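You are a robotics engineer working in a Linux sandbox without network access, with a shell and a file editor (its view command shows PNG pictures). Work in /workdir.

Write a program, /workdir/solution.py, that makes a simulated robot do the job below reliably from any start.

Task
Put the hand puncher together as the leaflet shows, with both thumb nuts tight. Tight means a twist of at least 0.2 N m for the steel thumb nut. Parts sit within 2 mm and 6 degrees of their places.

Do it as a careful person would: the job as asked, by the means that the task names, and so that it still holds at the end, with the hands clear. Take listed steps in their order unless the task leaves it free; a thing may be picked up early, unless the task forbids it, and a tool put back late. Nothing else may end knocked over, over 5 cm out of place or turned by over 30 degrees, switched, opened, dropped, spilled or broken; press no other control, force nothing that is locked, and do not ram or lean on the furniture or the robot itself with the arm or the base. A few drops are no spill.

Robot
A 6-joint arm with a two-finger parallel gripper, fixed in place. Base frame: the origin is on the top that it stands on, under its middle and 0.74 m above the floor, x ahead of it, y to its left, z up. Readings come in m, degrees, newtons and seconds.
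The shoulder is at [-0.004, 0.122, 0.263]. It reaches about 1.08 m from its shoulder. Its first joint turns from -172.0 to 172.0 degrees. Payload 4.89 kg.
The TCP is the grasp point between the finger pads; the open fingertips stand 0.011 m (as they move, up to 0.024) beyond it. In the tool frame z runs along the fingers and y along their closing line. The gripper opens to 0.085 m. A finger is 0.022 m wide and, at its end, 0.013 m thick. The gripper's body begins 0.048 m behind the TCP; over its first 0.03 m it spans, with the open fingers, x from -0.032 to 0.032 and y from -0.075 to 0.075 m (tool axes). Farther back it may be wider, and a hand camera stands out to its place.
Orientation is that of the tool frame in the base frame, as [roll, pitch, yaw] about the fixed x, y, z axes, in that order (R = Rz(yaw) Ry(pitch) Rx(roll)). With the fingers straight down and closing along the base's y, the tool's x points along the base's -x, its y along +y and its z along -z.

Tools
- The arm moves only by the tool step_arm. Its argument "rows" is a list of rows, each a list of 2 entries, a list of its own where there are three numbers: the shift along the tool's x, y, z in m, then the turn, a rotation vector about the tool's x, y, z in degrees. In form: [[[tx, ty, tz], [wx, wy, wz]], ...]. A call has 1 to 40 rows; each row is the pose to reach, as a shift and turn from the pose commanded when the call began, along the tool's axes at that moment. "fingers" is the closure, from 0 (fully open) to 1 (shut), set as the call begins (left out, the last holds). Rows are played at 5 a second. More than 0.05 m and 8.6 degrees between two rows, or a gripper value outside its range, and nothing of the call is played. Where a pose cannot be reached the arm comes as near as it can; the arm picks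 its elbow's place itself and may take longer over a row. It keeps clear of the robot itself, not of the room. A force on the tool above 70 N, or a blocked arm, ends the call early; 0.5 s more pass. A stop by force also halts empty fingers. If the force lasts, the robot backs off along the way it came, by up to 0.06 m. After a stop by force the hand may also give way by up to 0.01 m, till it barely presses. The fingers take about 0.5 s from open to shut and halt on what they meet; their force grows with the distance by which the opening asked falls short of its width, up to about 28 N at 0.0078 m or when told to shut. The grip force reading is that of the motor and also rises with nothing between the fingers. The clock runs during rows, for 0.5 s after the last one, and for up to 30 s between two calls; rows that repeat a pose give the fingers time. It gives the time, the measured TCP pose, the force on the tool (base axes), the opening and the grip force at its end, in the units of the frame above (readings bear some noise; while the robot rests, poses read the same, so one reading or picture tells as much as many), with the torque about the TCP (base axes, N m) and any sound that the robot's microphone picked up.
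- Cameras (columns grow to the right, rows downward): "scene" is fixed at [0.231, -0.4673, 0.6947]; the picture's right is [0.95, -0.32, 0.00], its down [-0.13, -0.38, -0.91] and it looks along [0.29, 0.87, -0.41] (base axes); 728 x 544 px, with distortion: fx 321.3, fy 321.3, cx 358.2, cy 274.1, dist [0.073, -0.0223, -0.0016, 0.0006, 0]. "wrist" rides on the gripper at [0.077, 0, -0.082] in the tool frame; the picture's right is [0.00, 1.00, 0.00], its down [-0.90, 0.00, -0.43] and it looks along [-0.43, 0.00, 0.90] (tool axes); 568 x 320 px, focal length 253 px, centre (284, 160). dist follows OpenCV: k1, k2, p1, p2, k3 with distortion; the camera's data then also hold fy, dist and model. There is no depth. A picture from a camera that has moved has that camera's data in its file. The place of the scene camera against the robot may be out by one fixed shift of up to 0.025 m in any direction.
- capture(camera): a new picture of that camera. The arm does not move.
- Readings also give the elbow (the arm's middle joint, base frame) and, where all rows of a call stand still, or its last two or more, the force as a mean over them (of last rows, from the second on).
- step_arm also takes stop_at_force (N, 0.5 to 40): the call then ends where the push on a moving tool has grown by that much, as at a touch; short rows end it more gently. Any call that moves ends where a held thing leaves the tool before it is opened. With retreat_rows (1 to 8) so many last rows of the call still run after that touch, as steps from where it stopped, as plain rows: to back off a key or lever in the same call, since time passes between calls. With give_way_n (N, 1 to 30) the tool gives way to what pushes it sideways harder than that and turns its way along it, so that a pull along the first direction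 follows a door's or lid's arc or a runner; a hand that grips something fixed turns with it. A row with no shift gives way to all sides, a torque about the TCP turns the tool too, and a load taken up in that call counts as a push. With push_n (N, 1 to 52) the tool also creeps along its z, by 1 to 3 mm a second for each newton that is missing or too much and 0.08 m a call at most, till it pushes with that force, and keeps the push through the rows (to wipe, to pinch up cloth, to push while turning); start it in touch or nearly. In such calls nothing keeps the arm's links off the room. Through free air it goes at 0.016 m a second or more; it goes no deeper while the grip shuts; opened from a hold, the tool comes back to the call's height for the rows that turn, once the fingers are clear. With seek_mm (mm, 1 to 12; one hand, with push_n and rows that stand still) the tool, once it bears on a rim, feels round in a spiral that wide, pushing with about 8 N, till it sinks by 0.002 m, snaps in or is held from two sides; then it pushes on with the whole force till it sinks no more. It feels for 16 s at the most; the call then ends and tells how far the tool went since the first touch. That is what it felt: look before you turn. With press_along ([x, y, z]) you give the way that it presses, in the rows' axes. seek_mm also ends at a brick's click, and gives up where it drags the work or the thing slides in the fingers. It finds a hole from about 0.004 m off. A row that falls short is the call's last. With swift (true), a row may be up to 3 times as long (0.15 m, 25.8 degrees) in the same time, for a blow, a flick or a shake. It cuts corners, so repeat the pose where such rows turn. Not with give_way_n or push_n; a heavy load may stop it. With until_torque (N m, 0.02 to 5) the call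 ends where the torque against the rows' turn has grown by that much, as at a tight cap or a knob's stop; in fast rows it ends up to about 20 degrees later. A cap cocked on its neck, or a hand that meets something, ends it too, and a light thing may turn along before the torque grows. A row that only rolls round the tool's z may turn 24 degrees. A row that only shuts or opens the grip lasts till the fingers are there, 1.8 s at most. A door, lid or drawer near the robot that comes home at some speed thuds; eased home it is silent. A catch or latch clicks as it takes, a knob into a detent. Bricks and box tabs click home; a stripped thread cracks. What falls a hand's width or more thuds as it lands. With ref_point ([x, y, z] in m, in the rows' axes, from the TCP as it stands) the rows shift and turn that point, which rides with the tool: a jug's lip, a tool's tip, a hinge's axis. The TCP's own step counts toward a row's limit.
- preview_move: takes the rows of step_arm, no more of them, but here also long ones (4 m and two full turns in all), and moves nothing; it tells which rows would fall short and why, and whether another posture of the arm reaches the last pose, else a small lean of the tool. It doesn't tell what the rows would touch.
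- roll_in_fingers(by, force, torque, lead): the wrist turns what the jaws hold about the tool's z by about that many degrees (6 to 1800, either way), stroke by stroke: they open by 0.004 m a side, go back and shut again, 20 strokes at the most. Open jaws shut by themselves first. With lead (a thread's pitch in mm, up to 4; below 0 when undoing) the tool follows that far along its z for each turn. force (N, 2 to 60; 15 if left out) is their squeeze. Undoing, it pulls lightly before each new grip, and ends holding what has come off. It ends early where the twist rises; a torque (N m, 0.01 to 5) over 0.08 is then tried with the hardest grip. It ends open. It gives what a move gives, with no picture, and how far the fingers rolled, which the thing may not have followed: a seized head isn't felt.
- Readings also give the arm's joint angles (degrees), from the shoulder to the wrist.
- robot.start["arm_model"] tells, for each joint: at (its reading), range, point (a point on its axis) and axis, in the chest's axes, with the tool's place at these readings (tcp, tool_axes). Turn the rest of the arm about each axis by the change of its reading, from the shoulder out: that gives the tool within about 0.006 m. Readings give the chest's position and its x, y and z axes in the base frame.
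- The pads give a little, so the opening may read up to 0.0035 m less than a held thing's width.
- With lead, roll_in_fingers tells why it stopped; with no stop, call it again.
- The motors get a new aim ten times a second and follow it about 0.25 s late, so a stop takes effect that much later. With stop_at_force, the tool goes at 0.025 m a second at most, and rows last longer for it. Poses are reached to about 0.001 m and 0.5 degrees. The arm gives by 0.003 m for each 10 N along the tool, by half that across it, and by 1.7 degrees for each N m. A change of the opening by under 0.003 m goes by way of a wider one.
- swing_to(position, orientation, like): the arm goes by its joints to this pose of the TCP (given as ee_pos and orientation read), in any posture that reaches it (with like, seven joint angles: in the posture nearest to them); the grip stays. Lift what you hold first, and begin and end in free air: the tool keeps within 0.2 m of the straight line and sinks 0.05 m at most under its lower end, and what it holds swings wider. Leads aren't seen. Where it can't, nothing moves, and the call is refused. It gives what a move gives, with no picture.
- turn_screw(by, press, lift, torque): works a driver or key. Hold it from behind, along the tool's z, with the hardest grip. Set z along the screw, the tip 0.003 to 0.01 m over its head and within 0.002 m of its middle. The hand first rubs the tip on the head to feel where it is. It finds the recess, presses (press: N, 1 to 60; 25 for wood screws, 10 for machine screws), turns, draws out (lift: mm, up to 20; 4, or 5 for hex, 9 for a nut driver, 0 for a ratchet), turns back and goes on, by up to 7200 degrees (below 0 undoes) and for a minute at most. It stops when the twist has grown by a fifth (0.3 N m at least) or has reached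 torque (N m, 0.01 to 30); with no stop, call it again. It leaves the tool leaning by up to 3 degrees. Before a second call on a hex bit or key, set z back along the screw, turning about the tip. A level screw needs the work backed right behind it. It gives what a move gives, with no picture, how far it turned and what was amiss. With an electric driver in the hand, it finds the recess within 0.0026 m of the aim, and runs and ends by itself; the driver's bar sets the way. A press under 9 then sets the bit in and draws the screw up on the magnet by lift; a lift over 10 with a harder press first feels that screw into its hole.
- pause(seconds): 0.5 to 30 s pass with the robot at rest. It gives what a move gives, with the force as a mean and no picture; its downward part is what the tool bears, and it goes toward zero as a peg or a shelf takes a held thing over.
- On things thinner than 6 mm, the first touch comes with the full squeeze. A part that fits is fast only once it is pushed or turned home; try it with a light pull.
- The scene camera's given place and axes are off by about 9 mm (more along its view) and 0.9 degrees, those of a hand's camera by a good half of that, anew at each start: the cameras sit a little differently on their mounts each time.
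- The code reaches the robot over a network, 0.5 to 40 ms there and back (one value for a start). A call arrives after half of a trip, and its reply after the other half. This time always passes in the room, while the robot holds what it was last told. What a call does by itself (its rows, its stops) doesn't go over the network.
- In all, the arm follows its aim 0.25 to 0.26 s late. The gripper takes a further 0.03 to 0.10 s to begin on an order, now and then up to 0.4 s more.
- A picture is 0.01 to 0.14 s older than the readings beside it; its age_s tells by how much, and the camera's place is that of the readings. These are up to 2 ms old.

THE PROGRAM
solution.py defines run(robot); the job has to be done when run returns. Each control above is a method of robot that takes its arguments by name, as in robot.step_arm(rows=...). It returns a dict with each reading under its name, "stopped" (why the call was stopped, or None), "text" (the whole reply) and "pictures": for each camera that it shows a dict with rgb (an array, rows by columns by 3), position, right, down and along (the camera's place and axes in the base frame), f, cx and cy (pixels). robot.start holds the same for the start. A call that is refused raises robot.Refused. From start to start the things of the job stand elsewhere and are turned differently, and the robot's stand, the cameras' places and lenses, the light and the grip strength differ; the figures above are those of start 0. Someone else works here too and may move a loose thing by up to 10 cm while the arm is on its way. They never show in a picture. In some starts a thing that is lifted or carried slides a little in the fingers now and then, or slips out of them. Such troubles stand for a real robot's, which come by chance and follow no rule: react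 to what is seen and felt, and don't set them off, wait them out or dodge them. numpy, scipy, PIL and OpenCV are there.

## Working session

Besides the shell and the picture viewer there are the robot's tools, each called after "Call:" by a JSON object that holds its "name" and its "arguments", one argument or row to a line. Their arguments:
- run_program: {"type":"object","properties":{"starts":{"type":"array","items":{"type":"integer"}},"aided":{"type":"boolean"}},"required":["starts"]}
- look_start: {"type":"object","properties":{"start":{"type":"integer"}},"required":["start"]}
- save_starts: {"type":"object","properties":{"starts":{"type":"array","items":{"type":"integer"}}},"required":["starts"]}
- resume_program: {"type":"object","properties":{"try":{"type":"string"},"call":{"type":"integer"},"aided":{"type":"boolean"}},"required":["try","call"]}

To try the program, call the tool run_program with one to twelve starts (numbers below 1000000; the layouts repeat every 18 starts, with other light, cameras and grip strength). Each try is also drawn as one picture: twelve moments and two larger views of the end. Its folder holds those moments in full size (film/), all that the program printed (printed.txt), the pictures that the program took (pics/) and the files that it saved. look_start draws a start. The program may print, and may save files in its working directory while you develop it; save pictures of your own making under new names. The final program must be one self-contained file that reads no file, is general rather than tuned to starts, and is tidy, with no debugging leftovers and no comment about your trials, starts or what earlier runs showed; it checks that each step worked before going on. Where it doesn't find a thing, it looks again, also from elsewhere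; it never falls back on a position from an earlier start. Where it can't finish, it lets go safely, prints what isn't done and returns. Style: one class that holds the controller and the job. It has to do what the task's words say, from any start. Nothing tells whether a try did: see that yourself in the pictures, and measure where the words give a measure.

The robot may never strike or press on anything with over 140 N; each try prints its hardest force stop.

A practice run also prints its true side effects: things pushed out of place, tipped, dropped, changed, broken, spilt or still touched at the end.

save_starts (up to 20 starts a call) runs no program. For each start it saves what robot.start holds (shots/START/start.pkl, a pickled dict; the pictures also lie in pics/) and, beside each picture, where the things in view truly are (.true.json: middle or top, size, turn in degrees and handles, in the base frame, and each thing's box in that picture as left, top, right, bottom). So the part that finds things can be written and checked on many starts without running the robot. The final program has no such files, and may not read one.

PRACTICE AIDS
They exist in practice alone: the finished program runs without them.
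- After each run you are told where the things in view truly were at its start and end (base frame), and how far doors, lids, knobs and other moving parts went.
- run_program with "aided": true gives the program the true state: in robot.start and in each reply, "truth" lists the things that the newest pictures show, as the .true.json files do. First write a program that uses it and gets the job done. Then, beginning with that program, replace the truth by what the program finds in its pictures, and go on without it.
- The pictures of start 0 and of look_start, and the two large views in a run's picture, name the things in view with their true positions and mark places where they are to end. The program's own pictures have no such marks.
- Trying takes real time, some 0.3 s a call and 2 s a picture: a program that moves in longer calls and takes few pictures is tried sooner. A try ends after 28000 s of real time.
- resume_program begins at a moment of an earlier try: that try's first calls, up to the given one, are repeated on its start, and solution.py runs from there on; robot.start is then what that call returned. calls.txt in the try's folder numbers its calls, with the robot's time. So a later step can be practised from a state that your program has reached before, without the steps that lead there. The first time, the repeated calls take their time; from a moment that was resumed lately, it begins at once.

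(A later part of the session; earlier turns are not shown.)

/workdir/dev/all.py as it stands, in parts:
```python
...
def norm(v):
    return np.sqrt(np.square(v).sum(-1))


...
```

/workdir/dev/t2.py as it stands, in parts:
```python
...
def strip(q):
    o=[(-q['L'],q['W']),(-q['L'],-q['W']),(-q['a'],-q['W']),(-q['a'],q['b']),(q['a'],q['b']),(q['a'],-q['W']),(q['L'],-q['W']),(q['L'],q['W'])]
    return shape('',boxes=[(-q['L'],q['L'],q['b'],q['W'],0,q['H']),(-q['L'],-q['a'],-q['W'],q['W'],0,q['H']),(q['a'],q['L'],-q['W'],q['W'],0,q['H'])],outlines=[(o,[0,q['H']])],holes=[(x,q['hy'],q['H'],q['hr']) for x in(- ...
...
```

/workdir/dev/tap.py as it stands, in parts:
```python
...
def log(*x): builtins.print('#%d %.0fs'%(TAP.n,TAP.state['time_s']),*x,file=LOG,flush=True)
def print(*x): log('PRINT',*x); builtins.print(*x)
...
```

Call:
{"name": "run_program", "arguments": {
  "starts": [36,37,39,40,42,44,46,47,48,49,50,45],
  "aided": true
}}

```text
start 36: the program ran to its end; ended at 255 s after 88 calls; force stops 0; side effects: none; picture: runs/012_start36/film.png
truly, at the start (base frame, m): hand punch base middle [0.455, 0.092, 0.027], turned 171.0 degrees; stop strip middle [0.936, 0.107, 0.016], turned 177.0 degrees; guide bar middle [0.974, -0.001, 0.016], turned 162.0 degrees; punch die middle [0.801, -0.056, 0.009], turned -116.0 degrees; rubber spring middle [0.584, 0.0, 0.01], turned -10.0 degrees; punch pin middle [0.955, 0.212, 0.024], turned -128.0 degrees; punch die middle [1.091, 0.12, 0.009], turned -179.0 degrees; rubber spring middle [0.669, 0.119, 0.01], turned -77.0 degrees; punch pin middle [0.833, 0.209, 0.016], turned 176.0 degrees; steel thumb nut middle [0.692, -0.003, 0.008], turned 81.0 degrees; steel thumb nut middle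 [0.616, 0.134, 0.008], turned 78.0 degrees; plate cleaner cap middle [0.55, -0.37, 0.231], turned -165.0 degrees; plate cleaner flip lid middle [0.558, -0.399, 0.254], turned to 125.0 degrees (shut 0.0, open 140.0); plate cleaner bottle middle [0.55, -0.37, 0.119], turned -165.0 degrees; large printing plate middle [0.276, -0.256, 0.0], turned -180.0 degrees; leaflet middle [0.906, -0.195, 0.133], turned 177.0 degrees
truly, at the end (base frame, m): hand punch base middle [0.455, 0.092, 0.027], turned 171.0 degrees; stop strip middle [0.936, 0.107, 0.016], turned 177.0 degrees; guide bar middle [0.974, -0.001, 0.016], turned 162.0 degrees; punch die middle [0.801, -0.056, 0.009], turned -116.0 degrees; rubber spring middle [0.584, 0.0, 0.01], turned -10.0 degrees; punch pin middle [0.955, 0.212, 0.024], turned -128.0 degrees; punch die middle [1.091, 0.12, 0.009], turned -179.0 degrees; rubber spring middle [0.669, 0.119, 0.01], turned -77.0 degrees; punch pin middle [0.833, 0.209, 0.016], turned 176.0 degrees; steel thumb nut middle [0.692, -0.003, 0.008], turned 81.0 degrees; steel thumb nut middle [0.616, 0.134, 0.008], turned 78.0 degrees; punch parts board middle [0.895, 0.101, 0.021], turned 177.0 degrees; leaflet middle [0.906, -0.195, 0.133], turned 177.0 degrees
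truly, parts that move: plate cleaner flip lid turns from 0 (shut) to 140 (open) degrees: 125 at the start, 125 to 125 on the way, 125 at the end

start 37: the program ran to its end; ended at 212 s after 74 calls; force stops 0; side effects: none; picture: runs/012_start37/film.png
truly, at the start (base frame, m): hand punch base middle [0.49, 0.054, 0.027], turned 173.0 degrees; stop strip middle [0.997, 0.084, 0.015], turned -38.0 degrees; guide bar middle [0.934, -0.113, 0.014], turned 153.0 degrees; punch die middle [0.791, -0.079, 0.018], turned 62.0 degrees; rubber spring middle [0.779, -0.13, 0.01], turned 40.0 degrees; punch pin middle [0.527, -0.077, 0.024], turned 56.0 degrees; punch die middle [0.869, 0.126, 0.009], turned -144.0 degrees; rubber spring middle [0.612, -0.14, 0.01], turned 113.0 degrees; punch pin middle [0.65, -0.041, 0.014], turned -93.0 degrees; steel thumb nut middle [0.666, -0.105, 0.008], turned 69.0 degrees; steel thumb nut middle [0.793, 0.069, 0.017], turned -83.0 degrees
truly, at the end (base frame, m): hand punch base middle [0.49, 0.054, 0.027], turned 173.0 degrees; stop strip middle [0.997, 0.084, 0.015], turned -38.0 degrees; guide bar middle [0.934, -0.113, 0.014], turned 153.0 degrees; punch die middle [0.791, -0.079, 0.018], turned 62.0 degrees; rubber spring middle [0.779, -0.13, 0.01], turned 40.0 degrees; punch pin middle [0.527, -0.077, 0.024], turned 56.0 degrees; punch die middle [0.869, 0.126, 0.009], turned -144.0 degrees; rubber spring middle [0.612, -0.14, 0.01], turned 113.0 degrees; punch pin middle [0.65, -0.041, 0.014], turned -93.0 degrees; steel thumb nut middle [0.666, -0.105, 0.008], turned 69.0 degrees; steel thumb nut middle [0.793, 0.069, 0.017], turned -83.0 degrees; punch parts board middle [0.84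, 0.01, 0.021], turned 180.0 degrees; leaflet middle [0.793, -0.325, 0.133], turned -174.0 degrees
truly, parts that move: plate cleaner flip lid turns from 0 (shut) to 140 (open) degrees: 125 at the start, 125 to 125 on the way, 125 at the end

start 39: the program ran to its end; ended at 213 s after 74 calls; force stops 0; side effects: none; picture: runs/012_start39/film.png
truly, at the start (base frame, m): hand punch base middle [0.445, 0.005, 0.027], turned -162.0 degrees; stop strip middle [0.93, 0.017, 0.016], turned 180.0 degrees; guide bar middle [0.965, -0.087, 0.016], turned 175.0 degrees; punch die middle [0.928, 0.065, 0.018], turned -64.0 degrees; rubber spring middle [0.739, 0.126, 0.01], turned -54.0 degrees; punch pin middle [0.906, 0.127, 0.024], turned 117.0 degrees; punch die middle [1.113, 0.047, 0.009], turned -151.0 degrees; rubber spring middle [0.64, 0.124, 0.01], turned -109.0 degrees; punch pin middle [0.636, -0.094, 0.024], turned -41.0 degrees; steel thumb nut middle [0.642, -0.006, 0.008], turned 168.0 degrees; steel thumb nut middle [0.762, -0.144, 0.008], turned -23.0 degrees; plate cleaner cap middle [0.55, -0.47, 0.231], turned -165.0 degrees; plate cleaner flip lid middle [0.558, -0.499, 0.254], turned to 125.0 degrees (shut 0.0, open 140.0); plate cleaner bottle middle [0.55, -0.47, 0.119], turned -165.0 degrees; large printing plate middle [0.275, -0.357, 0.0], turned -180.0 degrees
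truly, at the end (base frame, m): hand punch base middle [0.445, 0.005, 0.027], turned -162.0 degrees; stop strip middle [0.93, 0.017, 0.016], turned 180.0 degrees; guide bar middle [0.965, -0.087, 0.016], turned 175.0 degrees; punch die middle [0.928, 0.065, 0.018], turned -64.0 degrees; rubber spring middle [0.739, 0.126, 0.01], turned -54.0 degrees; punch pin middle [0.906, 0.127, 0.024], turned 117.0 degrees; punch die middle [1.113, 0.047, 0.009], turned -151.0 degrees; rubber spring middle [0.64, 0.124, 0.01], turned -109.0 degrees; punch pin middle [0.636, -0.094, 0.024], turned -41.0 degrees; steel thumb nut middle [0.642, -0.006, 0.008], turned 168.0 degrees; steel thumb nut middle [0.762, -0.144, 0.008], turned -23.0 degrees; punch parts board middle [0.89, 0.01, 0.021], turned 180.0 degrees; leaflet middle [0.875, -0.344, 0.133], turned 170.0 degrees
truly, parts that move: plate cleaner flip lid turns from 0 (shut) to 140 (open) degrees: 125 at the start, 125 to 125 on the way, 125 at the end

start 40: the program ran to its end; ended at 204 s after 72 calls; force stops 0; side effects: none; picture: runs/012_start40/film.png
truly, at the start (base frame, m): hand punch base middle [0.493, 0.013, 0.027], turned -94.0 degrees; stop strip middle [0.88, 0.004, 0.016], turned 178.0 degrees; guide bar middle [0.985, -0.077, 0.016], turned 178.0 degrees; punch die middle [0.765, -0.207, 0.009], turned 43.0 degrees; rubber spring middle [0.797, -0.053, 0.019], turned 84.0 degrees; punch pin middle [0.792, 0.061, 0.033], turned 130.0 degrees; punch die middle [0.676, 0.121, 0.009], turned 46.0 degrees; rubber spring middle [1.027, 0.075, 0.01], turned -103.0 degrees; punch pin middle [0.65, -0.052, 0.024], turned 14.0 degrees; steel thumb nut middle [0.797, -0.149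, 0.008], turned 170.0 degrees; steel thumb nut middle [0.623, -0.117, 0.008], turned -34.0 degrees; plate cleaner flip lid middle [0.508, -0.499, 0.254], turned to 125.0 degrees (shut 0.0, open 140.0); plate cleaner cap middle [0.5, -0.47, 0.231], turned -165.0 degrees; plate cleaner bottle middle [0.5, -0.47, 0.119], turned -165.0 degrees; large printing plate middle [0.226, -0.356, 0.0], turned -180.0 degrees
truly, at the end (base frame, m): hand punch base middle [0.493, 0.013, 0.027], turned -94.0 degrees; stop strip middle [0.88, 0.004, 0.016], turned 178.0 degrees; guide bar middle [0.985, -0.077, 0.016], turned 178.0 degrees; punch die middle [0.765, -0.207, 0.009], turned 43.0 degrees; rubber spring middle [0.797, -0.053, 0.019], turned 84.0 degrees; punch pin middle [0.792, 0.061, 0.033], turned 130.0 degrees; punch die middle [0.676, 0.121, 0.009], turned 46.0 degrees; rubber spring middle [1.027, 0.075, 0.01], turned -103.0 degrees; punch pin middle [0.65, -0.052, 0.024], turned 14.0 degrees; steel thumb nut middle [0.797, -0.149, 0.008], turned 170.0 degrees; steel thumb nut middle [0.623, -0.117, 0.008], turned -34.0 degrees; punch parts board middle [0.84, -0.002, 0.021], turned 178.0 degrees; leaflet middle [0.807, -0.356, 0.133], turned -177.0 degrees
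truly, parts that move: plate cleaner flip lid turns from 0 (shut) to 140 (open) degrees: 125 at the start, 125 to 125 on the way, 125 at the end

start 42: the program ran to its end; ended at 201 s after 74 calls; force stops 0; side effects: none; picture: runs/012_start42/film.png
truly, at the start (base frame, m): hand punch base middle [0.486, -0.025, 0.027], turned 122.0 degrees; stop strip middle [0.953, 0.035, 0.016], turned -178.0 degrees; guide bar middle [0.955, -0.043, 0.016], turned -178.0 degrees; punch die middle [0.908, -0.14, 0.009], turned -157.0 degrees; rubber spring middle [0.724, 0.054, 0.01], turned -43.0 degrees; punch pin middle [0.7, 0.105, 0.024], turned 149.0 degrees; punch die middle [1.101, 0.108, 0.009], turned -56.0 degrees; rubber spring middle [0.61, 0.088, 0.01], turned -105.0 degrees; punch pin middle [0.768, -0.117, 0.024], turned -179.0 degrees; steel thumb nut middle [0.642, 0.041, 0.008], turned -143.0 degrees; steel thumb nut middle [0.853, -0.154, 0.008], turned -90.0 degrees
truly, at the end (base frame, m): hand punch base middle [0.486, -0.025, 0.027], turned 122.0 degrees; stop strip middle [0.953, 0.035, 0.016], turned -178.0 degrees; guide bar middle [0.955, -0.043, 0.016], turned -178.0 degrees; punch die middle [0.908, -0.14, 0.009], turned -157.0 degrees; rubber spring middle [0.724, 0.054, 0.01], turned -43.0 degrees; punch pin middle [0.7, 0.105, 0.024], turned 149.0 degrees; punch die middle [1.101, 0.108, 0.009], turned -56.0 degrees; rubber spring middle [0.61, 0.088, 0.01], turned -105.0 degrees; punch pin middle [0.768, -0.117, 0.024], turned -179.0 degrees; steel thumb nut middle [0.642, 0.041, 0.008], turned -143.0 degrees; steel thumb nut middle [0.853, -0.154, 0.008], turned -90.0 degrees; leaflet middle [0.893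, -0.328, 0.133], turned -172.0 degrees; punch parts board middle [0.913, 0.026, 0.021], turned -178.0 degrees; plate cleaner bottle middle [0.55, -0.47, 0.119], turned -165.0 degrees; plate cleaner cap middle [0.55, -0.47, 0.231], turned -165.0 degrees
truly, parts that move: plate cleaner flip lid turns from 0 (shut) to 140 (open) degrees: 125 at the start, 125 to 125 on the way, 125 at the end

start 44: the program ran to its end; ended at 209 s after 72 calls; force stops 0; side effects: none; picture: runs/012_start44/film.png
truly, at the start (base frame, m): hand punch base middle [0.559, 0.039, 0.027], turned -179.0 degrees; stop strip middle [0.93, 0.017, 0.016], turned 180.0 degrees; guide bar middle [0.93, -0.061, 0.016], turned 180.0 degrees; punch die middle [0.815, -0.129, 0.009], turned -104.0 degrees; rubber spring middle [0.663, -0.073, 0.01], turned -152.0 degrees; punch pin middle [0.704, -0.145, 0.024], turned 72.0 degrees; punch die middle [1.063, -0.02, 0.009], turned 4.0 degrees; rubber spring middle [0.675, 0.122, 0.01], turned -78.0 degrees; punch pin middle [0.939, 0.105, 0.033], turned 131.0 degrees; steel thumb nut middle [0.535, -0.055, 0.008], turned -6.0 degrees; steel thumb nut middle [0.716, -0.092, 0.008], turned -46.0 degrees
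truly, at the end (base frame, m): hand punch base middle [0.559, 0.039, 0.027], turned -179.0 degrees; stop strip middle [0.93, 0.017, 0.016], turned 180.0 degrees; guide bar middle [0.93, -0.061, 0.016], turned 180.0 degrees; punch die middle [0.815, -0.129, 0.009], turned -104.0 degrees; rubber spring middle [0.663, -0.073, 0.01], turned -152.0 degrees; punch pin middle [0.704, -0.145, 0.024], turned 72.0 degrees; punch die middle [1.063, -0.02, 0.009], turned 4.0 degrees; rubber spring middle [0.675, 0.122, 0.01], turned -78.0 degrees; punch pin middle [0.939, 0.105, 0.033], turned 131.0 degrees; steel thumb nut middle [0.535, -0.055, 0.008], turned -6.0 degrees; steel thumb nut middle [0.716, -0.092, 0.008], turned -46.0 degrees; punch parts board middle [0.89, 0.01, 0.021], turned 180.0 degrees; leaflet middle [0.856, -0.336, 0.133], turned 164.0 degrees
truly, parts that move: plate cleaner flip lid turns from 0 (shut) to 140 (open) degrees: 125 at the start, 125 to 125 on the way, 125 at the end

start 46: the program ran to its end; ended at 208 s after 74 calls; force stops 0; side effects: none; picture: runs/012_start46/film.png
truly, at the start (base frame, m): hand punch base middle [0.317, -0.317, 0.027], turned 157.0 degrees; stop strip middle [0.674, -0.615, 0.016], turned 136.0 degrees; guide bar middle [0.589, -0.719, 0.013], turned -55.0 degrees; punch die middle [0.66, -0.538, 0.018], turned -36.0 degrees; rubber spring middle [0.741, -0.608, 0.019], turned -41.0 degrees; punch pin middle [0.47, -0.651, 0.024], turned -24.0 degrees; punch die middle [0.646, -0.474, 0.018], turned -159.0 degrees; rubber spring middle [0.691, -0.696, 0.019], turned 102.0 degrees; punch pin middle [0.726, -0.544, 0.033], turned -178.0 degrees; steel thumb nut middle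 [0.763, -0.764, 0.008], turned -103.0 degrees; steel thumb nut middle [0.413, -0.442, 0.008], turned -99.0 degrees; plate cleaner bottle middle [0.057, -0.721, 0.119], turned 150.0 degrees; leaflet middle [0.369, -0.848, 0.133], turned 136.0 degrees; large printing plate middle [-0.057, -0.447, 0.0], turned 135.0 degrees
truly, at the end (base frame, m): hand punch base middle [0.317, -0.317, 0.027], turned 157.0 degrees; stop strip middle [0.674, -0.615, 0.016], turned 136.0 degrees; guide bar middle [0.589, -0.719, 0.013], turned -55.0 degrees; punch die middle [0.66, -0.538, 0.018], turned -36.0 degrees; rubber spring middle [0.741, -0.608, 0.019], turned -41.0 degrees; punch pin middle [0.47, -0.651, 0.024], turned -24.0 degrees; punch die middle [0.646, -0.474, 0.018], turned -159.0 degrees; rubber spring middle [0.691, -0.696, 0.019], turned 102.0 degrees; punch pin middle [0.726, -0.544, 0.033], turned -178.0 degrees; steel thumb nut middle [0.763, -0.764, 0.008], turned -103.0 degrees; punch parts board middle [0.64, -0.593, 0.021], turned 136.0 degrees; leaflet middle [0.369, -0.848, 0.133], turned 136.0 degrees

start 47: the program ran to its end; ended at 228 s after 76 calls; force stops 0; side effects: none; picture: runs/012_start47/film.png
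truly, at the start (base frame, m): hand punch base middle [0.425, -0.266, 0.027], turned 121.0 degrees; stop strip middle [0.753, -0.563, 0.016], turned -51.0 degrees; guide bar middle [0.685, -0.63, 0.016], turned 135.0 degrees; punch die middle [0.699, -0.442, 0.018], turned -55.0 degrees; rubber spring middle [0.566, -0.612, 0.01], turned -134.0 degrees; punch pin middle [0.625, -0.676, 0.024], turned -115.0 degrees; punch die middle [0.518, -0.524, 0.012], turned -135.0 degrees; rubber spring middle [0.575, -0.43, 0.01], turned -11.0 degrees; punch pin middle [0.465, -0.458, 0.024], turned -105.0 degrees; steel thumb nut middle [0.835, -0.688, 0.008], turned 153.0 degrees; steel thumb nut middle [0.902, -0.601, 0.008], turned -96.0 degrees
truly, at the end (base frame, m): hand punch base middle [0.425, -0.266, 0.027], turned 121.0 degrees; stop strip middle [0.753, -0.563, 0.016], turned -51.0 degrees; guide bar middle [0.685, -0.63, 0.016], turned 135.0 degrees; punch die middle [0.699, -0.442, 0.018], turned -55.0 degrees; punch pin middle [0.625, -0.676, 0.024], turned -115.0 degrees; rubber spring middle [0.575, -0.43, 0.01], turned -11.0 degrees; steel thumb nut middle [0.835, -0.688, 0.008], turned 153.0 degrees; steel thumb nut middle [0.902, -0.601, 0.008], turned -96.0 degrees; punch parts board middle [0.707, -0.552, 0.021], turned 135.0 degrees; leaflet middle [0.452, -0.718, 0.133], turned 141.0 degrees

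start 48: the program ran to its end; ended at 212 s after 73 calls; force stops 0; side effects: none; picture: runs/012_start48/film.png
truly, at the start (base frame, m): hand punch base middle [0.492, -0.282, 0.027], turned -92.0 degrees; stop strip middle [0.741, -0.575, 0.016], turned 135.0 degrees; guide bar middle [0.685, -0.63, 0.016], turned 135.0 degrees; punch die middle [0.813, -0.719, 0.009], turned -87.0 degrees; rubber spring middle [0.653, -0.327, 0.01], turned -23.0 degrees; punch pin middle [0.611, -0.397, 0.024], turned 120.0 degrees; punch die middle [0.899, -0.598, 0.009], turned -25.0 degrees; rubber spring middle [0.495, -0.509, 0.01], turned 25.0 degrees; punch pin middle [0.55, -0.455, 0.024], turned -43.0 degrees; steel thumb nut middle [0.388, -0.424, 0.008], turned -33.0 degrees; steel thumb nut middle [0.509, -0.613, 0.008], turned 119.0 degrees; plate cleaner bottle middle [0.127, -0.651, 0.119], turned 150.0 degrees; large printing plate middle [0.013, -0.376, 0.0], turned 135.0 degrees; leaflet middle [0.436, -0.766, 0.133], turned 141.0 degrees
truly, at the end (base frame, m): hand punch base middle [0.492, -0.282, 0.027], turned -92.0 degrees; stop strip middle [0.741, -0.575, 0.016], turned 135.0 degrees; guide bar middle [0.685, -0.63, 0.016], turned 135.0 degrees; punch die middle [0.813, -0.719, 0.009], turned -87.0 degrees; punch pin middle [0.611, -0.397, 0.024], turned 120.0 degrees; punch die middle [0.899, -0.598, 0.009], turned -25.0 degrees; rubber spring middle [0.495, -0.509, 0.01], turned 25.0 degrees; punch pin middle [0.55, -0.455, 0.024], turned -43.0 degrees; steel thumb nut middle [0.388, -0.424, 0.008], turned -33.0 degrees; steel thumb nut middle [0.509, -0.613, 0.008], turned 119.0 degrees; punch parts board middle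 [0.707, -0.552, 0.021], turned 135.0 degrees; leaflet middle [0.436, -0.766, 0.133], turned 141.0 degrees

start 49: the program ran to its end; ended at 216 s after 74 calls; force stops 0; side effects: none; picture: runs/012_start49/film.png
truly, at the start (base frame, m): hand punch base middle [0.478, 0.027, 0.027], turned 42.0 degrees; stop strip middle [0.931, 0.037, 0.016], turned 178.0 degrees; guide bar middle [0.951, -0.036, 0.016], turned 1.0 degrees; punch die middle [0.847, -0.147, 0.009], turned 61.0 degrees; rubber spring middle [0.638, -0.143, 0.01], turned -33.0 degrees; punch pin middle [0.974, 0.109, 0.033], turned -98.0 degrees; punch die middle [1.103, 0.116, 0.009], turned 126.0 degrees; rubber spring middle [0.705, -0.092, 0.01], turned -36.0 degrees; punch pin middle [0.761, 0.119, 0.033], turned -27.0 degrees; steel thumb nut middle [0.676, -0.003, 0.008], turned 9.0 degrees; steel thumb nut middle [0.648, 0.11, 0.008], turned -179.0 degrees
truly, at the end (base frame, m): hand punch base middle [0.478, 0.027, 0.027], turned 42.0 degrees; stop strip middle [0.931, 0.037, 0.016], turned 178.0 degrees; guide bar middle [0.951, -0.036, 0.016], turned 1.0 degrees; punch die middle [0.847, -0.147, 0.009], turned 61.0 degrees; rubber spring middle [0.638, -0.143, 0.01], turned -33.0 degrees; punch pin middle [0.974, 0.109, 0.033], turned -98.0 degrees; punch die middle [1.103, 0.116, 0.009], turned 126.0 degrees; rubber spring middle [0.705, -0.092, 0.01], turned -36.0 degrees; punch pin middle [0.761, 0.119, 0.033], turned -27.0 degrees; steel thumb nut middle [0.676, -0.003, 0.008], turned 9.0 degrees; steel thumb nut middle [0.648, 0.11, 0.008], turned -179.0 degrees; leaflet middle [0.848, -0.306, 0.133], turned 179.0 degrees; punch parts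 board middle [0.891, 0.031, 0.021], turned 178.0 degrees; plate cleaner bottle middle [0.55, -0.47, 0.119], turned -165.0 degrees; large printing plate middle [0.275, -0.357, 0.0], turned -180.0 degrees
truly, parts that move: plate cleaner flip lid turns from 0 (shut) to 140 (open) degrees: 125 at the start, 125 to 125 on the way, 125 at the end

start 50: the program ran to its end; ended at 244 s after 74 calls; force stops 0; side effects: none; picture: runs/012_start50/film.png
truly, at the start (base frame, m): hand punch base middle [0.545, 0.132, 0.027], turned -155.0 degrees; stop strip middle [1.061, 0.194, 0.014], turned 166.0 degrees; guide bar middle [0.93, 0.039, 0.016], turned 180.0 degrees; punch die middle [0.717, 0.19, 0.011], turned -92.0 degrees; rubber spring middle [1.078, 0.03, 0.01], turned -34.0 degrees; punch pin middle [0.842, -0.029, 0.024], turned 173.0 degrees; punch die middle [0.763, -0.017, 0.009], turned -5.0 degrees; rubber spring middle [0.597, 0.014, 0.01], turned -158.0 degrees; punch pin middle [0.639, 0.015, 0.024], turned -92.0 degrees; steel thumb nut middle [0.891, 0.225, 0.009], turned -97.0 degrees; steel thumb nut middle [0.813, 0.173, 0.017], turned -55.0 degrees
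truly, at the end (base frame, m): hand punch base middle [0.545, 0.132, 0.027], turned -155.0 degrees; stop strip middle [1.061, 0.194, 0.014], turned 166.0 degrees; guide bar middle [0.93, 0.039, 0.016], turned 180.0 degrees; punch die middle [0.717, 0.19, 0.011], turned -92.0 degrees; rubber spring middle [1.078, 0.03, 0.01], turned -34.0 degrees; punch pin middle [0.842, -0.029, 0.024], turned 173.0 degrees; punch die middle [0.763, -0.017, 0.009], turned -5.0 degrees; rubber spring middle [0.597, 0.014, 0.01], turned -158.0 degrees; punch pin middle [0.639, 0.015, 0.024], turned -92.0 degrees; steel thumb nut middle [0.891, 0.225, 0.009], turned -97.0 degrees; steel thumb nut middle [0.813, 0.173, 0.017], turned -55.0 degrees; punch parts board middle [0.89, 0.11, 0.021], turned 180.0 degrees
truly, parts that move: plate cleaner flip lid turns from 0 (shut) to 140 (open) degrees: 125 at the start, 125 to 125 on the way, 125 at the end

start 45: the program ran to its end; ended at 246 s after 75 calls; force stops 0; side effects: none; picture: runs/012_start45/film.png
truly, at the start (base frame, m): hand punch base middle [0.526, -0.163, 0.027], turned 106.0 degrees; stop strip middle [0.811, -0.504, 0.016], turned 135.0 degrees; guide bar middle [0.729, -0.594, 0.014], turned -42.0 degrees; punch die middle [0.879, -0.626, 0.009], turned -162.0 degrees; rubber spring middle [0.589, -0.326, 0.01], turned -49.0 degrees; punch pin middle [0.585, -0.499, 0.024], turned 5.0 degrees; punch die middle [0.938, -0.563, 0.011], turned -139.0 degrees; rubber spring middle [0.643, -0.38, 0.01], turned 112.0 degrees; punch pin middle [0.487, -0.299, 0.024], turned -31.0 degrees; steel thumb nut middle [0.745, -0.284, 0.008], turned -43.0 degrees; steel thumb nut middle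 [0.416, -0.369, 0.008], turned 9.0 degrees
truly, at the end (base frame, m): hand punch base middle [0.526, -0.163, 0.027], turned 106.0 degrees; stop strip middle [0.811, -0.504, 0.016], turned 135.0 degrees; guide bar middle [0.729, -0.594, 0.014], turned -42.0 degrees; punch die middle [0.879, -0.626, 0.009], turned -162.0 degrees; rubber spring middle [0.589, -0.326, 0.01], turned -49.0 degrees; punch pin middle [0.585, -0.499, 0.024], turned 5.0 degrees; punch die middle [0.938, -0.563, 0.011], turned -139.0 degrees; rubber spring middle [0.643, -0.38, 0.01], turned 112.0 degrees; punch pin middle [0.487, -0.299, 0.024], turned -31.0 degrees; steel thumb nut middle [0.745, -0.284, 0.008], turned -43.0 degrees; steel thumb nut middle [0.416, -0.369, 0.008], turned 9.0 degrees; punch parts board middle [0.778, -0.481, 0.021], turned 135.0 degrees
```

```bash
cd /workdir && cat > dev/sum.py <<'EOF'
import re,sys,glob,numpy as np,collections
S=collections.defaultdict(list)
for f in sorted(glob.glob(f'/workdir/runs/{sys.argv[1]}_start*/log.txt')):
    s=f.split('start')[1].split('/')[0]
    for l in open(f):
        l=l.strip(); n=l.split()[0] if l else ''
        if 'Traceback' in l or 'Error' in l: print(s,l[:150])
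        if 'PRINT' in l and 'assembled' not in l or 'choose_grasp None' in l or 'SOUND' in l: print(s,l[:130])
        for step in ('survey','inspect','calibrate_camera'):
            if f' {step} ' in l:
                for m in re.finditer(r'(!!)?(\w+) ?([\d.]+)? t(\d+)/(\d+) d\[(.*?)\]',l):
                    e=np.linalg.norm(np.array(m[6].split(),float)); sc=float(m[3] or 1); S[step,m[2]].append((sc,e))
                    if m[2]!='leaflet' and (m[1] or e>2.5 or sc<.6) or e>10: print(s,n,step,m[0])
        m=re.search(r'seated (\w+) \| support ([\d.]+) colour ([\d.]+) (!!)?(\w+)',l)
        if m and (m[1]=='ok' and (m[4] or float(m[2])<.66 or float(m[3])<.35) or m[1]=='None' and (not m[4] or float(m[2])>.45 and float(m[3])>.1)): print(s,l[:140])
        if 'lower_into False' in l: print(s,l[:100])
        m=re.search(r'pick support ([\d.]+)',l)
        if m and (float(m[1])<.45 or '!!' in l): print(s,l[:120])
        m=re.search(r'locate_base support ([\d.]+) .* d\[(.*?)\]',l)
        if m and (float(m[1])<.5 or np.linalg.norm(np.array(m[2].split(),float))>2): print(s,l[:120])
if len(sys.argv)>2:
    for k,v in sorted(S.items()): v=np.array(v); print(k,len(v),'score min %.2f med %.2f err med %.1f max %.1f'%(v[:,0].min(),np.median(v[:,0]),np.median(v[:,1]),v[:,1].max()))
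EOF
python3 dev/sum.py 012 1; grep -c inspect runs/012_*/log.txt | tr '\n' ' ' | sed 's/runs.012_start//g; s/.log.txt//g'
```

```text
36 #44 survey pin 0.53 t58/55 d[-0.5 1.3 0.1]
42 #30 survey !!die 0.72 t4/0 d[5.5 3.0 -6.2]
45 #31 survey !!die 0.76 t79/90 d[4.9 -3.7 -6.0]
46 #30 survey pin 0.59 t0/0 d[-0.6 0.3 0.3]
47 #30 survey !!nut 0.71 t21/0 d[5.2 -0.3 -3.8]
49 #30 survey !!spring 0.66 t90/0 d[1.6 -1.4 -0.8]
50 #29 survey !!die 0.72 t82/90 d[1.3 0.1 -1.0]
50 #29 survey !!nut 0.70 t0/19 d[2.0 2.4 -1.5]
('calibrate_camera', 'base') 12 score min 1.00 med 1.00 err med 0.4 max 0.9
('inspect', 'bar') 12 score min 0.72 med 0.81 err med 0.8 max 1.3
('inspect', 'die') 24 score min 0.69 med 0.84 err med 0.8 max 1.6
('inspect', 'nut') 24 score min 0.69 med 0.73 err med 0.9 max 2.4
('inspect', 'pin') 24 score min 0.61 med 0.77 err med 0.8 max 1.5
('inspect', 'spring') 24 score min 0.85 med 0.91 err med 0.5 max 0.9
('inspect', 'strip') 12 score min 0.83 med 0.90 err med 0.7 max 1.0
('survey', 'bar') 12 score min 0.77 med 0.81 err med 0.9 max 1.9
('survey', 'board') 12 score min 0.74 med 0.76 err med 0.7 max 1.1
('survey', 'die') 24 score min 0.63 med 0.76 err med 1.1 max 8.8
('survey', 'leaflet') 12 score min 0.78 med 0.81 err med 2.9 max 3.8
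('survey', 'nut') 24 score min 0.63 med 0.71 err med 1.2 max 6.4
('survey', 'pin') 24 score min 0.53 med 0.72 err med 0.8 max 1.4
('survey', 'spring') 24 score min 0.66 med 0.84 err med 0.7 max 2.3
('survey', 'strip') 12 score min 0.78 med 0.90 err med 0.7 max 1.1
36:10 37:10 39:10 40:10 42:10 44:10 45:10 46:10 47:10 48:10 49:10 50:10 
```

```bash
cd /workdir && cat dev/build.sh && wc -l src/* && cat src/10_geometry.py src/20_arm.py
```

```text
#!/bin/sh
cd /workdir
if [ "$1" = dev ]; then cat src/*.py dev/tap.py $2 > solution.py; else cat src/*.py > solution.py; fi
python3 -m py_compile solution.py && wc -l solution.py
  245 src/10_geometry.py
  136 src/20_arm.py
  151 src/30_vision.py
  285 src/35_finding.py
  245 src/40_planning.py
  522 src/50_job.py
 1584 total
"""Assembles the hand puncher: dies, stop strip, guide bar, thumb nuts, springs, pins.

Everything is found with the wrist camera, by colour first and then by fitting edge models
of the parts to its pictures. Grasps and paths are checked against those models.
Lengths are in metres and angles in degrees, unless a name or comment says otherwise.
"""
from collections import Counter
from functools import lru_cache
from itertools import product
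from types import SimpleNamespace as Record

import cv2
import numpy as np
from scipy import ndimage
from scipy.linalg import block_diag
from scipy.spatial import ConvexHull, KDTree
from scipy.spatial.transform import Rotation

MM = 0.001
UP = np.array([0.0, 0.0, 1.0])
FLAT = np.array([1.0, 1.0, 0.0])


# ---------------------------------------------------------------- geometry

def norm(v):
    return np.sqrt(np.square(v).sum(-1))


def unit(v):
    v = np.asarray(v, float)
    return v / np.maximum(norm(v), 1e-12)[..., None]


def turn(axis, degrees):
    return Rotation.from_rotvec(unit(axis) * degrees, degrees=True).as_matrix()


def turn_vector(R):
    return Rotation.from_matrix(R).as_rotvec(degrees=True)


def angle(a, b):
    return np.degrees(np.arccos(np.clip(unit(a) @ unit(b), -1, 1)))


def heading(v):
    return np.degrees(np.arctan2(v[1], v[0]))


def wrap(degrees):
    return (degrees + 180) % 360 - 180


def along(degrees):
    return np.array([np.cos(np.radians(degrees)), np.sin(np.radians(degrees)), 0.0])


def tip_over(a, b):
    """The shortest rotation that takes direction a to direction b."""
    axis = np.cross(a, b)
    return turn(axis if norm(axis) > 1e-9 else np.cross(a, [0.6, 0.8, 0.1]), angle(a, b))


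def grid(*axes):
    return np.stack(np.meshgrid(*axes, indexing="ij"), -1).reshape(-1, len(axes))


def spread(low, high, step):
    return np.linspace(low, high, int(np.ceil((high - low) / step - 1e-9)) + 1)


def circle(x, y, z, radius, count):
    t = (np.arange(count) + 0.5) * 2 * np.pi / count
    out = np.column_stack([np.cos(t), np.sin(t), 0 * t])
    return np.array([x, y, z]) + radius * out, np.cross(UP, out)


def segment(a, b, step):
    a, b = np.array(a, float), np.array(b, float)
    count = max(2, int(round(norm(b - a) / step)))
    t = (np.arange(count)[:, None] + 0.5) / count
    return a + (b - a) * t, np.tile(unit(b - a), (count, 1))


def rectangle(x0, x1, y0, y1):
    return [(x0, y0), (x1, y0), (x1, y1), (x0, y1)]


def raised(corners, z):
    return [(x, y, z) for x, y in corners]


def box_corners(box):
    return grid(box[0:2], box[2:4], box[4:6])


def box_skin(box, step):
    points = grid(*(spread(box[k], box[k + 1], step) for k in (0, 2, 4)))
    return points[(np.isclose(points, box[0::2]) | np.isclose(points, box[1::2])).any(1)]


def drum_rims(drum):
    x, y, radius, *ends = drum
    return np.vstack([circle(x, y, z, radius, 16)[0] for z in ends])


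# ---------------------------------------------------------------- models of the things

def shape(colour, boxes=(), drums=(), wedges=(), outlines=(), holes=(), step=8):
    """A model from sizes in mm; its origin is the middle of its underside.

    boxes: (x0, x1, y0, y1, z0, z1); drums: (x, y, radius, z0, z1); holes: (x, y, z, radius);
    wedges and outlines are lists of corners.
    """
    edges = [segment(a, b, step) for corners in outlines for a, b in zip(corners, corners[1:] + corners[:1])]
    edges += [circle(x, y, z, r, 12 if r < 6 else 20) for x, y, z, r in holes]
    edges += [circle(x, y, z, r, 8 if r < 5 else 24) for x, y, r, z0, z1 in drums if z1 - z0 > 8 for z in (z0, z1)]
    boxes, drums = np.reshape(boxes, (-1, 6)) * MM, np.reshape(drums, (-1, 5)) * MM
    solids = [box_corners(box) for box in boxes] + [np.array(wedge) * MM for wedge in wedges]
    rims = [drum_rims(drum) for drum in drums]
    skin = np.vstack(solids + rims + [box_skin(box, step * MM) for box in boxes])
    return Record(colour=colour, drums=drums, skin=skin, round=not solids,
                  hulls=[np.linspace(solid[:, None], solid, 9).reshape(-1, 3) for solid in solids] + rims,
                  faces=[np.unique(ConvexHull(solid).equations.round(7), axis=0) for solid in solids],
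                  points=np.vstack([e[0] for e in edges]) * MM, tangents=np.vstack([e[1] for e in edges]),
                  middle=(skin.min(0) + skin.max(0)) / 2, size=np.ptp(skin, axis=0))


STRIP_OUTLINE = [(-95, 20.6), (-95, -20.6), (-73, -20.6), (-73, -1.5), (73, -1.5), (73, -20.6), (95, -20.6), (95, 20.6)]
LEAFLET_FACE = [(-210, -96, 1), (210, -96, 1), (210, 57, 265), (-210, 57, 265)]
SHAPES = {
    "base": shape("blue", boxes=[(-100, 100, -50, 50, 0, 17.8)], drums=[(x, 22, 3.8, 17.8, 53.8) for x in (-78, 78)],
                  outlines=[raised(rectangle(-99.9, 99.9, -49.9, 49.9), 17.6)],
                  holes=[(x, -15, 17.6, 11.4) for x in (-34, 34)]),
    "strip": shape("white", boxes=[(-95, 95, -1.5, 20.6, 0, 13), (-95, -73, -20.6, 20.6, 0, 13), (73, 95, -20.6, 20.6, 0, 13)],
                   outlines=[raised(STRIP_OUTLINE, z) for z in (0, 13)],
                   holes=[(x, 9.5, 13, 4.2) for x in (-78, 78)], step=6),
    "bar": shape("steel", boxes=[(-95, 95, -29.1, 29.1, 0, 14)],
                 outlines=[raised(rectangle(-95, 95, -29.1, 29.1), z) for z in (0, 14)],
                 holes=[(x, 18.4, 14, 4.2) for x in (-78, 78)] + [(x, -18.6, 14, 9.9) for x in (-34, 34)], step=7),
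    "die": shape("brass", drums=[(0, 0, 10.85, 0.8, 16.2)], holes=[(0, 0, z, 3.9) for z in (0, 17)]),
    "nut": shape("steel", drums=[(0, 0, 13.05, 0.3, 14.7)], holes=[(0, 0, z, 4.4) for z in (0, 15)]),
    "spring": shape("red", drums=[(0, 0, 9.25, 0.6, 19.4)], holes=[(0, 0, z, 3.6) for z in (0, 20)]),
    "pin": shape("black", drums=[(0, 0, 13.6, 31.5, 44), (0, 0, 8.8, 44, 48.6), (0, 0, 2.85, 0, 31.5)],
                 holes=[(0, 0, 48.6, 8.8)]),
    "board": shape("wood", boxes=[(-150, 150, -105, 105, 0, 9), (93, 137, -15, 95, 9, 41)],
                   outlines=[raised(rectangle(-150, 150, -105, 105), 8.8), raised(rectangle(93, 137, -15, 95), 41)],
                   holes=[(115, y, 41, 3.7) for y in (10, 70)], step=10),
    "leaflet": shape("white", wedges=[LEAFLET_FACE + [(-210, 97, 0), (210, 97, 0)]], outlines=[LEAFLET_FACE], step=20),
    "clutter": shape(None, boxes=[(190, 420, 50, 350, 0, 245)], outlines=[raised(rectangle(190, 420, 50, 350), 0)], step=80),
}


def body(kind, R, p):
    return Record(kind=kind, shape=SHAPES[kind], R=np.array(R, float), p=np.array(p, float))


def centred(kind, R, centre):
    return body(kind, R, centre - R @ SHAPES[kind].middle)


def carried(thing, p, R):
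    """A thing given in a frame, as it stands when that frame is at p with the axes R."""
    return body(thing.kind, R @ thing.R, p + R @ thing.p)


def relative(thing, p, R):
    return body(thing.kind, R.T @ thing.R, (thing.p - p) @ R)


def members(thing, riders):
    """A thing together with the parts that ride on it, which are given in its frame."""
    return [thing] + [carried(rider, thing.p, thing.R) for rider in riders]


def without(things, thing):
    return [other for other in things if other is not thing]


def centre(thing):
    return thing.p + thing.R @ thing.shape.middle


def skin(thing):
    return thing.shape.skin @ thing.R.T + thing.p


def tilt(thing):
    return angle(thing.R[:, 2], UP)


def distance(points, thing):
    """How far the points lie outside a thing; never more than in truth."""
    local = (points - thing.p) @ thing.R
    gaps = [(local @ faces[:, :3].T + faces[:, 3]).max(-1) for faces in thing.shape.faces]
    for x, y, radius, z0, z1 in thing.shape.drums:
        height = local[..., 2]
        gaps.append(np.maximum(norm(local[..., :2] - [x, y]) - radius, np.maximum(z0 - height, height - z1)))
    return np.min(gaps, axis=0)


def ground(point, things):
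    """The height of the highest surface over a point of the table."""
    column = point * FLAT + np.arange(0, 80, 0.5)[:, None] * MM * UP
    return max([0.0] + [column[distance(column, thing) < 0.2 * MM, 2].max(initial=0) for thing in things])


def edges(thing, eye):
    """Points and tangents of the edges of a thing, with its round sides as seen from the eye."""
    points, tangents = [thing.shape.points], [thing.shape.tangents]
    local = (eye - thing.p) @ thing.R
    for x, y, radius, z0, z1 in thing.shape.drums:
        to_eye = (local - [x, y, 0]) * FLAT
        if norm(to_eye) > 1.5 * radius and z1 - z0 > 8 * MM:
            ahead, out = radius / norm(to_eye), unit(to_eye)
            for side in (-1, 1):
                foot = [x, y, 0] + radius * (ahead * out + side * np.sqrt(1 - ahead ** 2) * np.array([-out[1], out[0], 0]))
                line = segment(foot + z0 * UP, foot + z1 * UP, 3 * MM)
                points.append(line[0])
                tangents.append(line[1])
    return np.vstack(points) @ thing.R.T + thing.p, np.vstack(tangents) @ thing.R.T


def hidden(points, eye, things, shrink=0.25 * MM):
    """Which points have one of the things between them and the eye."""
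    out = np.zeros(len(points), bool)
    sight = unit(points - eye)
    for thing in things:
        offset = centre(thing) - eye
        if not (offset @ offset - (sight @ offset) ** 2 < thing.shape.size @ thing.shape.size / 4).any():
            continue
        start = (points - thing.p) @ thing.R
        ray = (eye - thing.p) @ thing.R - start + 1e-12
        for faces in thing.shape.faces:
            rate = ray @ faces[:, :3].T
            t = -(start @ faces[:, :3].T + faces[:, 3] + shrink) / rate
            out |= np.where(rate < 0, t, 0).max(1) < np.where(rate > 0, t, 1).min(1)
        for x, y, radius, z0, z1 in thing.shape.drums:
            offset = start[:, :2] - [x, y]
            t0, t1 = (z0 + shrink - start[:, 2]) / ray[:, 2], (z1 - shrink - start[:, 2]) / ray[:, 2]
            low, high = np.maximum(np.minimum(t0, t1), 0), np.minimum(np.maximum(t0, t1), 1)
            nearest = np.clip(-(offset * ray[:, :2]).sum(1) / (ray[:, :2] ** 2).sum(1), low, high)
            out |= (low < high) & (norm(offset + nearest[:, None] * ray[:, :2]) < radius - shrink)
    return out


# ---------------------------------------------------------------- arm and hand

SHOULDER = np.array([0.06, 0.0, 0.263])
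UPPER_ARM, FOREARM, SIDE_STEP, WRIST_STEP, HAND_LENGTH = 0.425, 0.392, 0.134, 0.1, 0.242
SHORTEST_SPAN, LONGEST_SPAN = 0.13, 0.813
ROLL_LIMIT = 171
FULL_OPENING = 0.0855
TALLEST_PART = 0.05
PAD_HALF_WIDTH = 0.011
CAMERA_PLACE = np.array([0.077, 0.0, -0.082])
HAND_BOXES = np.array([(-38, 38, -42, 42, -150, -60), (64, 98, -17, 17, -110, -78), (-58, -30, -20, 20, -122, -78)]) * MM


def tool_axes(facing, lean=0.0):
    """Fingers down, the camera looking toward `facing`; a positive lean swings the fingers that way."""
    return turn(UP, facing) @ turn([0, 1, 0], 180 - lean)


def wrist_frame(p, z):
    wrist = p - HAND_LENGTH * z
    reach = (wrist - SHOULDER) * FLAT
    left = along(90 + heading(reach) - np.degrees(np.arcsin(min(SIDE_STEP / norm(reach), 1))))
    return wrist, left, unit(np.cross(z, left))


def posture(p, R):
    """Where the arm's joints lie for a tool pose, the angle of the last one, and whether the arm can do it."""
    wrist, left, link = wrist_frame(p, R[:, 2])
    knuckle = wrist - WRIST_STEP * link - SIDE_STEP * left
    span = norm(knuckle - SHOULDER)
    way = (knuckle - SHOULDER) / span
    part = min((UPPER_ARM ** 2 - FOREARM ** 2 + span ** 2) / (2 * span), UPPER_ARM)
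    elbow = SHOULDER + part * way + np.sqrt(UPPER_ARM ** 2 - part ** 2) * np.cross(way, left)
    roll = np.degrees(np.arctan2(link @ R[:, 1], -link @ R[:, 0]))
    return Record(joints=[wrist, wrist - WRIST_STEP * link, knuckle, elbow], roll=roll, span=span,
                  possible=SHORTEST_SPAN < span < LONGEST_SPAN and abs(roll) < ROLL_LIMIT)


def comfortable(pose):
    """Whether a pose leaves the arm room for small corrections and a lift."""
    arm = posture(*pose)
    return SHORTEST_SPAN + 0.02 < arm.span < LONGEST_SPAN - 0.005 and abs(arm.roll) < ROLL_LIMIT - 5


def rolled(p, z, roll):
    """The tool's axes at p, given its z and the angle of the last joint."""
    x = turn(z, roll) @ -wrist_frame(p, z)[2]
    return np.column_stack([x, np.cross(z, x), z])


def between(start, end, step=0.04):
    """Poses along a straight line, eased at both ends; the last joint never passes its stop."""
    (p0, R0), (p1, R1) = start, end
    roll0, roll1 = posture(*start).roll, posture(*end).roll
    count = int(np.ceil(max(norm(p1 - p0) / step, norm(turn_vector(R0.T @ R1)) / 7, abs(roll1 - roll0) / 9, 1)))
    while True:
        shares = np.cumsum([1, 2] + [3] * (count - 1) + [2, 1]) / (3 * count + 3)
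        poses = [start]
        for t in shares:
            p = p0 + t * (p1 - p0)
            poses.append((p, rolled(p, unit(R0[:, 2] + t * (R1 - R0)[:, 2]), roll0 + t * (roll1 - roll0))))
        if all(norm(turn_vector(a[1].T @ b[1])) < 7.8 for a, b in zip(poses, poses[1:])):
            return poses[1:]
        count += 1 + count // 8


def finger_depth(opening):
    """How far the fingertips stand beyond the TCP."""
    return 0.0243 - 0.055 * (1 - np.sqrt(1 - ((opening / 2 - 0.005) / 0.05715) ** 2))


def finger_boxes(opening):
    """The pads, the links and the knuckles of both fingers as boxes in the tool frame."""
    y, z = opening / 2, finger_depth(opening)
    one = np.array([(-0.011, 0.011, y, y + 0.013, z - 0.040, z),
                    (-0.014, 0.014, y + 0.005, y + 0.031, z - 0.062, z - 0.036),
                    (-0.020, 0.020, y + 0.001, y + 0.020, z - 0.062, z - 0.040),
                    (-0.020, 0.020, 0.0, max(y + 0.033, 0.066), -0.105, z - 0.060)])
    return np.stack([one, one[:, [0, 1, 3, 2, 4, 5]] * [1, 1, -1, -1, 1, 1]], 1).reshape(-1, 6)


@lru_cache(maxsize=None)
def hand_points(opening_mm):
    """Points all over the hand in the tool frame, and the room that each of them needs."""
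    boxes = finger_boxes(opening_mm * MM)
    groups = [(boxes[:2], 5, 0), (boxes[2:6], 11, 2), (boxes[6:], 16, 4), (HAND_BOXES, 18, 5)]
    skins = [(box_skin(box, step * MM), room * MM) for group, step, room in groups for box in group]
    return np.vstack([s for s, _ in skins]), np.concatenate([np.full(len(s), room) for s, room in skins])


def clearance(pose, opening, things, held=None, floor=0.0):
    """The least gap from hand, arm and held part to the floor and the things; -1 if out of reach."""
    p, R = pose
    arm = posture(p, R)
    if not arm.possible:
        return -1.0
    points, room = hand_points(round(opening / MM))
    if held:
        points, room = np.vstack([points, skin(held)]), np.r_[room, np.zeros(len(held.shape.skin))]
    flange = np.linspace(p - 0.15 * R[:, 2], arm.joints[0], 3)
    wrist = np.vstack([np.linspace(a, b, 5) for a, b in zip(arm.joints[:2], arm.joints[1:])])
    forearm = np.linspace(*arm.joints[2:], 12)
    points = np.vstack([points @ R.T + p, flange, wrist, forearm])
    room = np.r_[room, np.repeat([0.05, 0.068, 0.055], [len(flange), len(wrist), len(forearm)])]
    least = (points[:, 2] - room).min() - floor
    for thing in things:
        near = norm(points - centre(thing)) - room < norm(thing.shape.size) / 2 + least
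        if near.any():
            least = min(least, (distance(points[near], thing) - room[near]).min())
    return least


def shifted(pose, shift):
    return pose[0] + shift, pose[1]


def lifted(pose, height):
    """The pose raised to a height, and drawn in as far as the arm's length demands."""
    p, R = shifted(pose, max(height - pose[0][2], 0) * UP)
    while p[2] > pose[0][2] and posture(p, R).span > LONGEST_SPAN - 0.002 and norm(p * FLAT) > 0.5:
        p = p - 0.003 * unit(p * FLAT)
    return p, R


def route(start, end, opening, things, held):
    """The lowest clear way up, across and down, as a list of legs; None if there is none."""
    for height in (0, 0.08, 0.095, 0.11, 0.125, 0.14, 0.16, 0.19, 0.23, 0.28, 0.34, 0.42):
        a, b = lifted(start, height), lifted(end, height)
        if any(clearance(pose, opening, things, held, TALLEST_PART) < (0.018 if held else 0.012) for pose in between(a, b, 0.015)[::-1]):
            continue
        ends = [pose for low, high in ((start, a), (end, b)) for pose in between(low, high, 0.01)[2:]]
        if all(clearance(pose, opening, things) > 0 for pose in ends):
            return [(a, 0.02), (b, 0.03 if held else 0.04), (end, 0.02)]
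    return None
```

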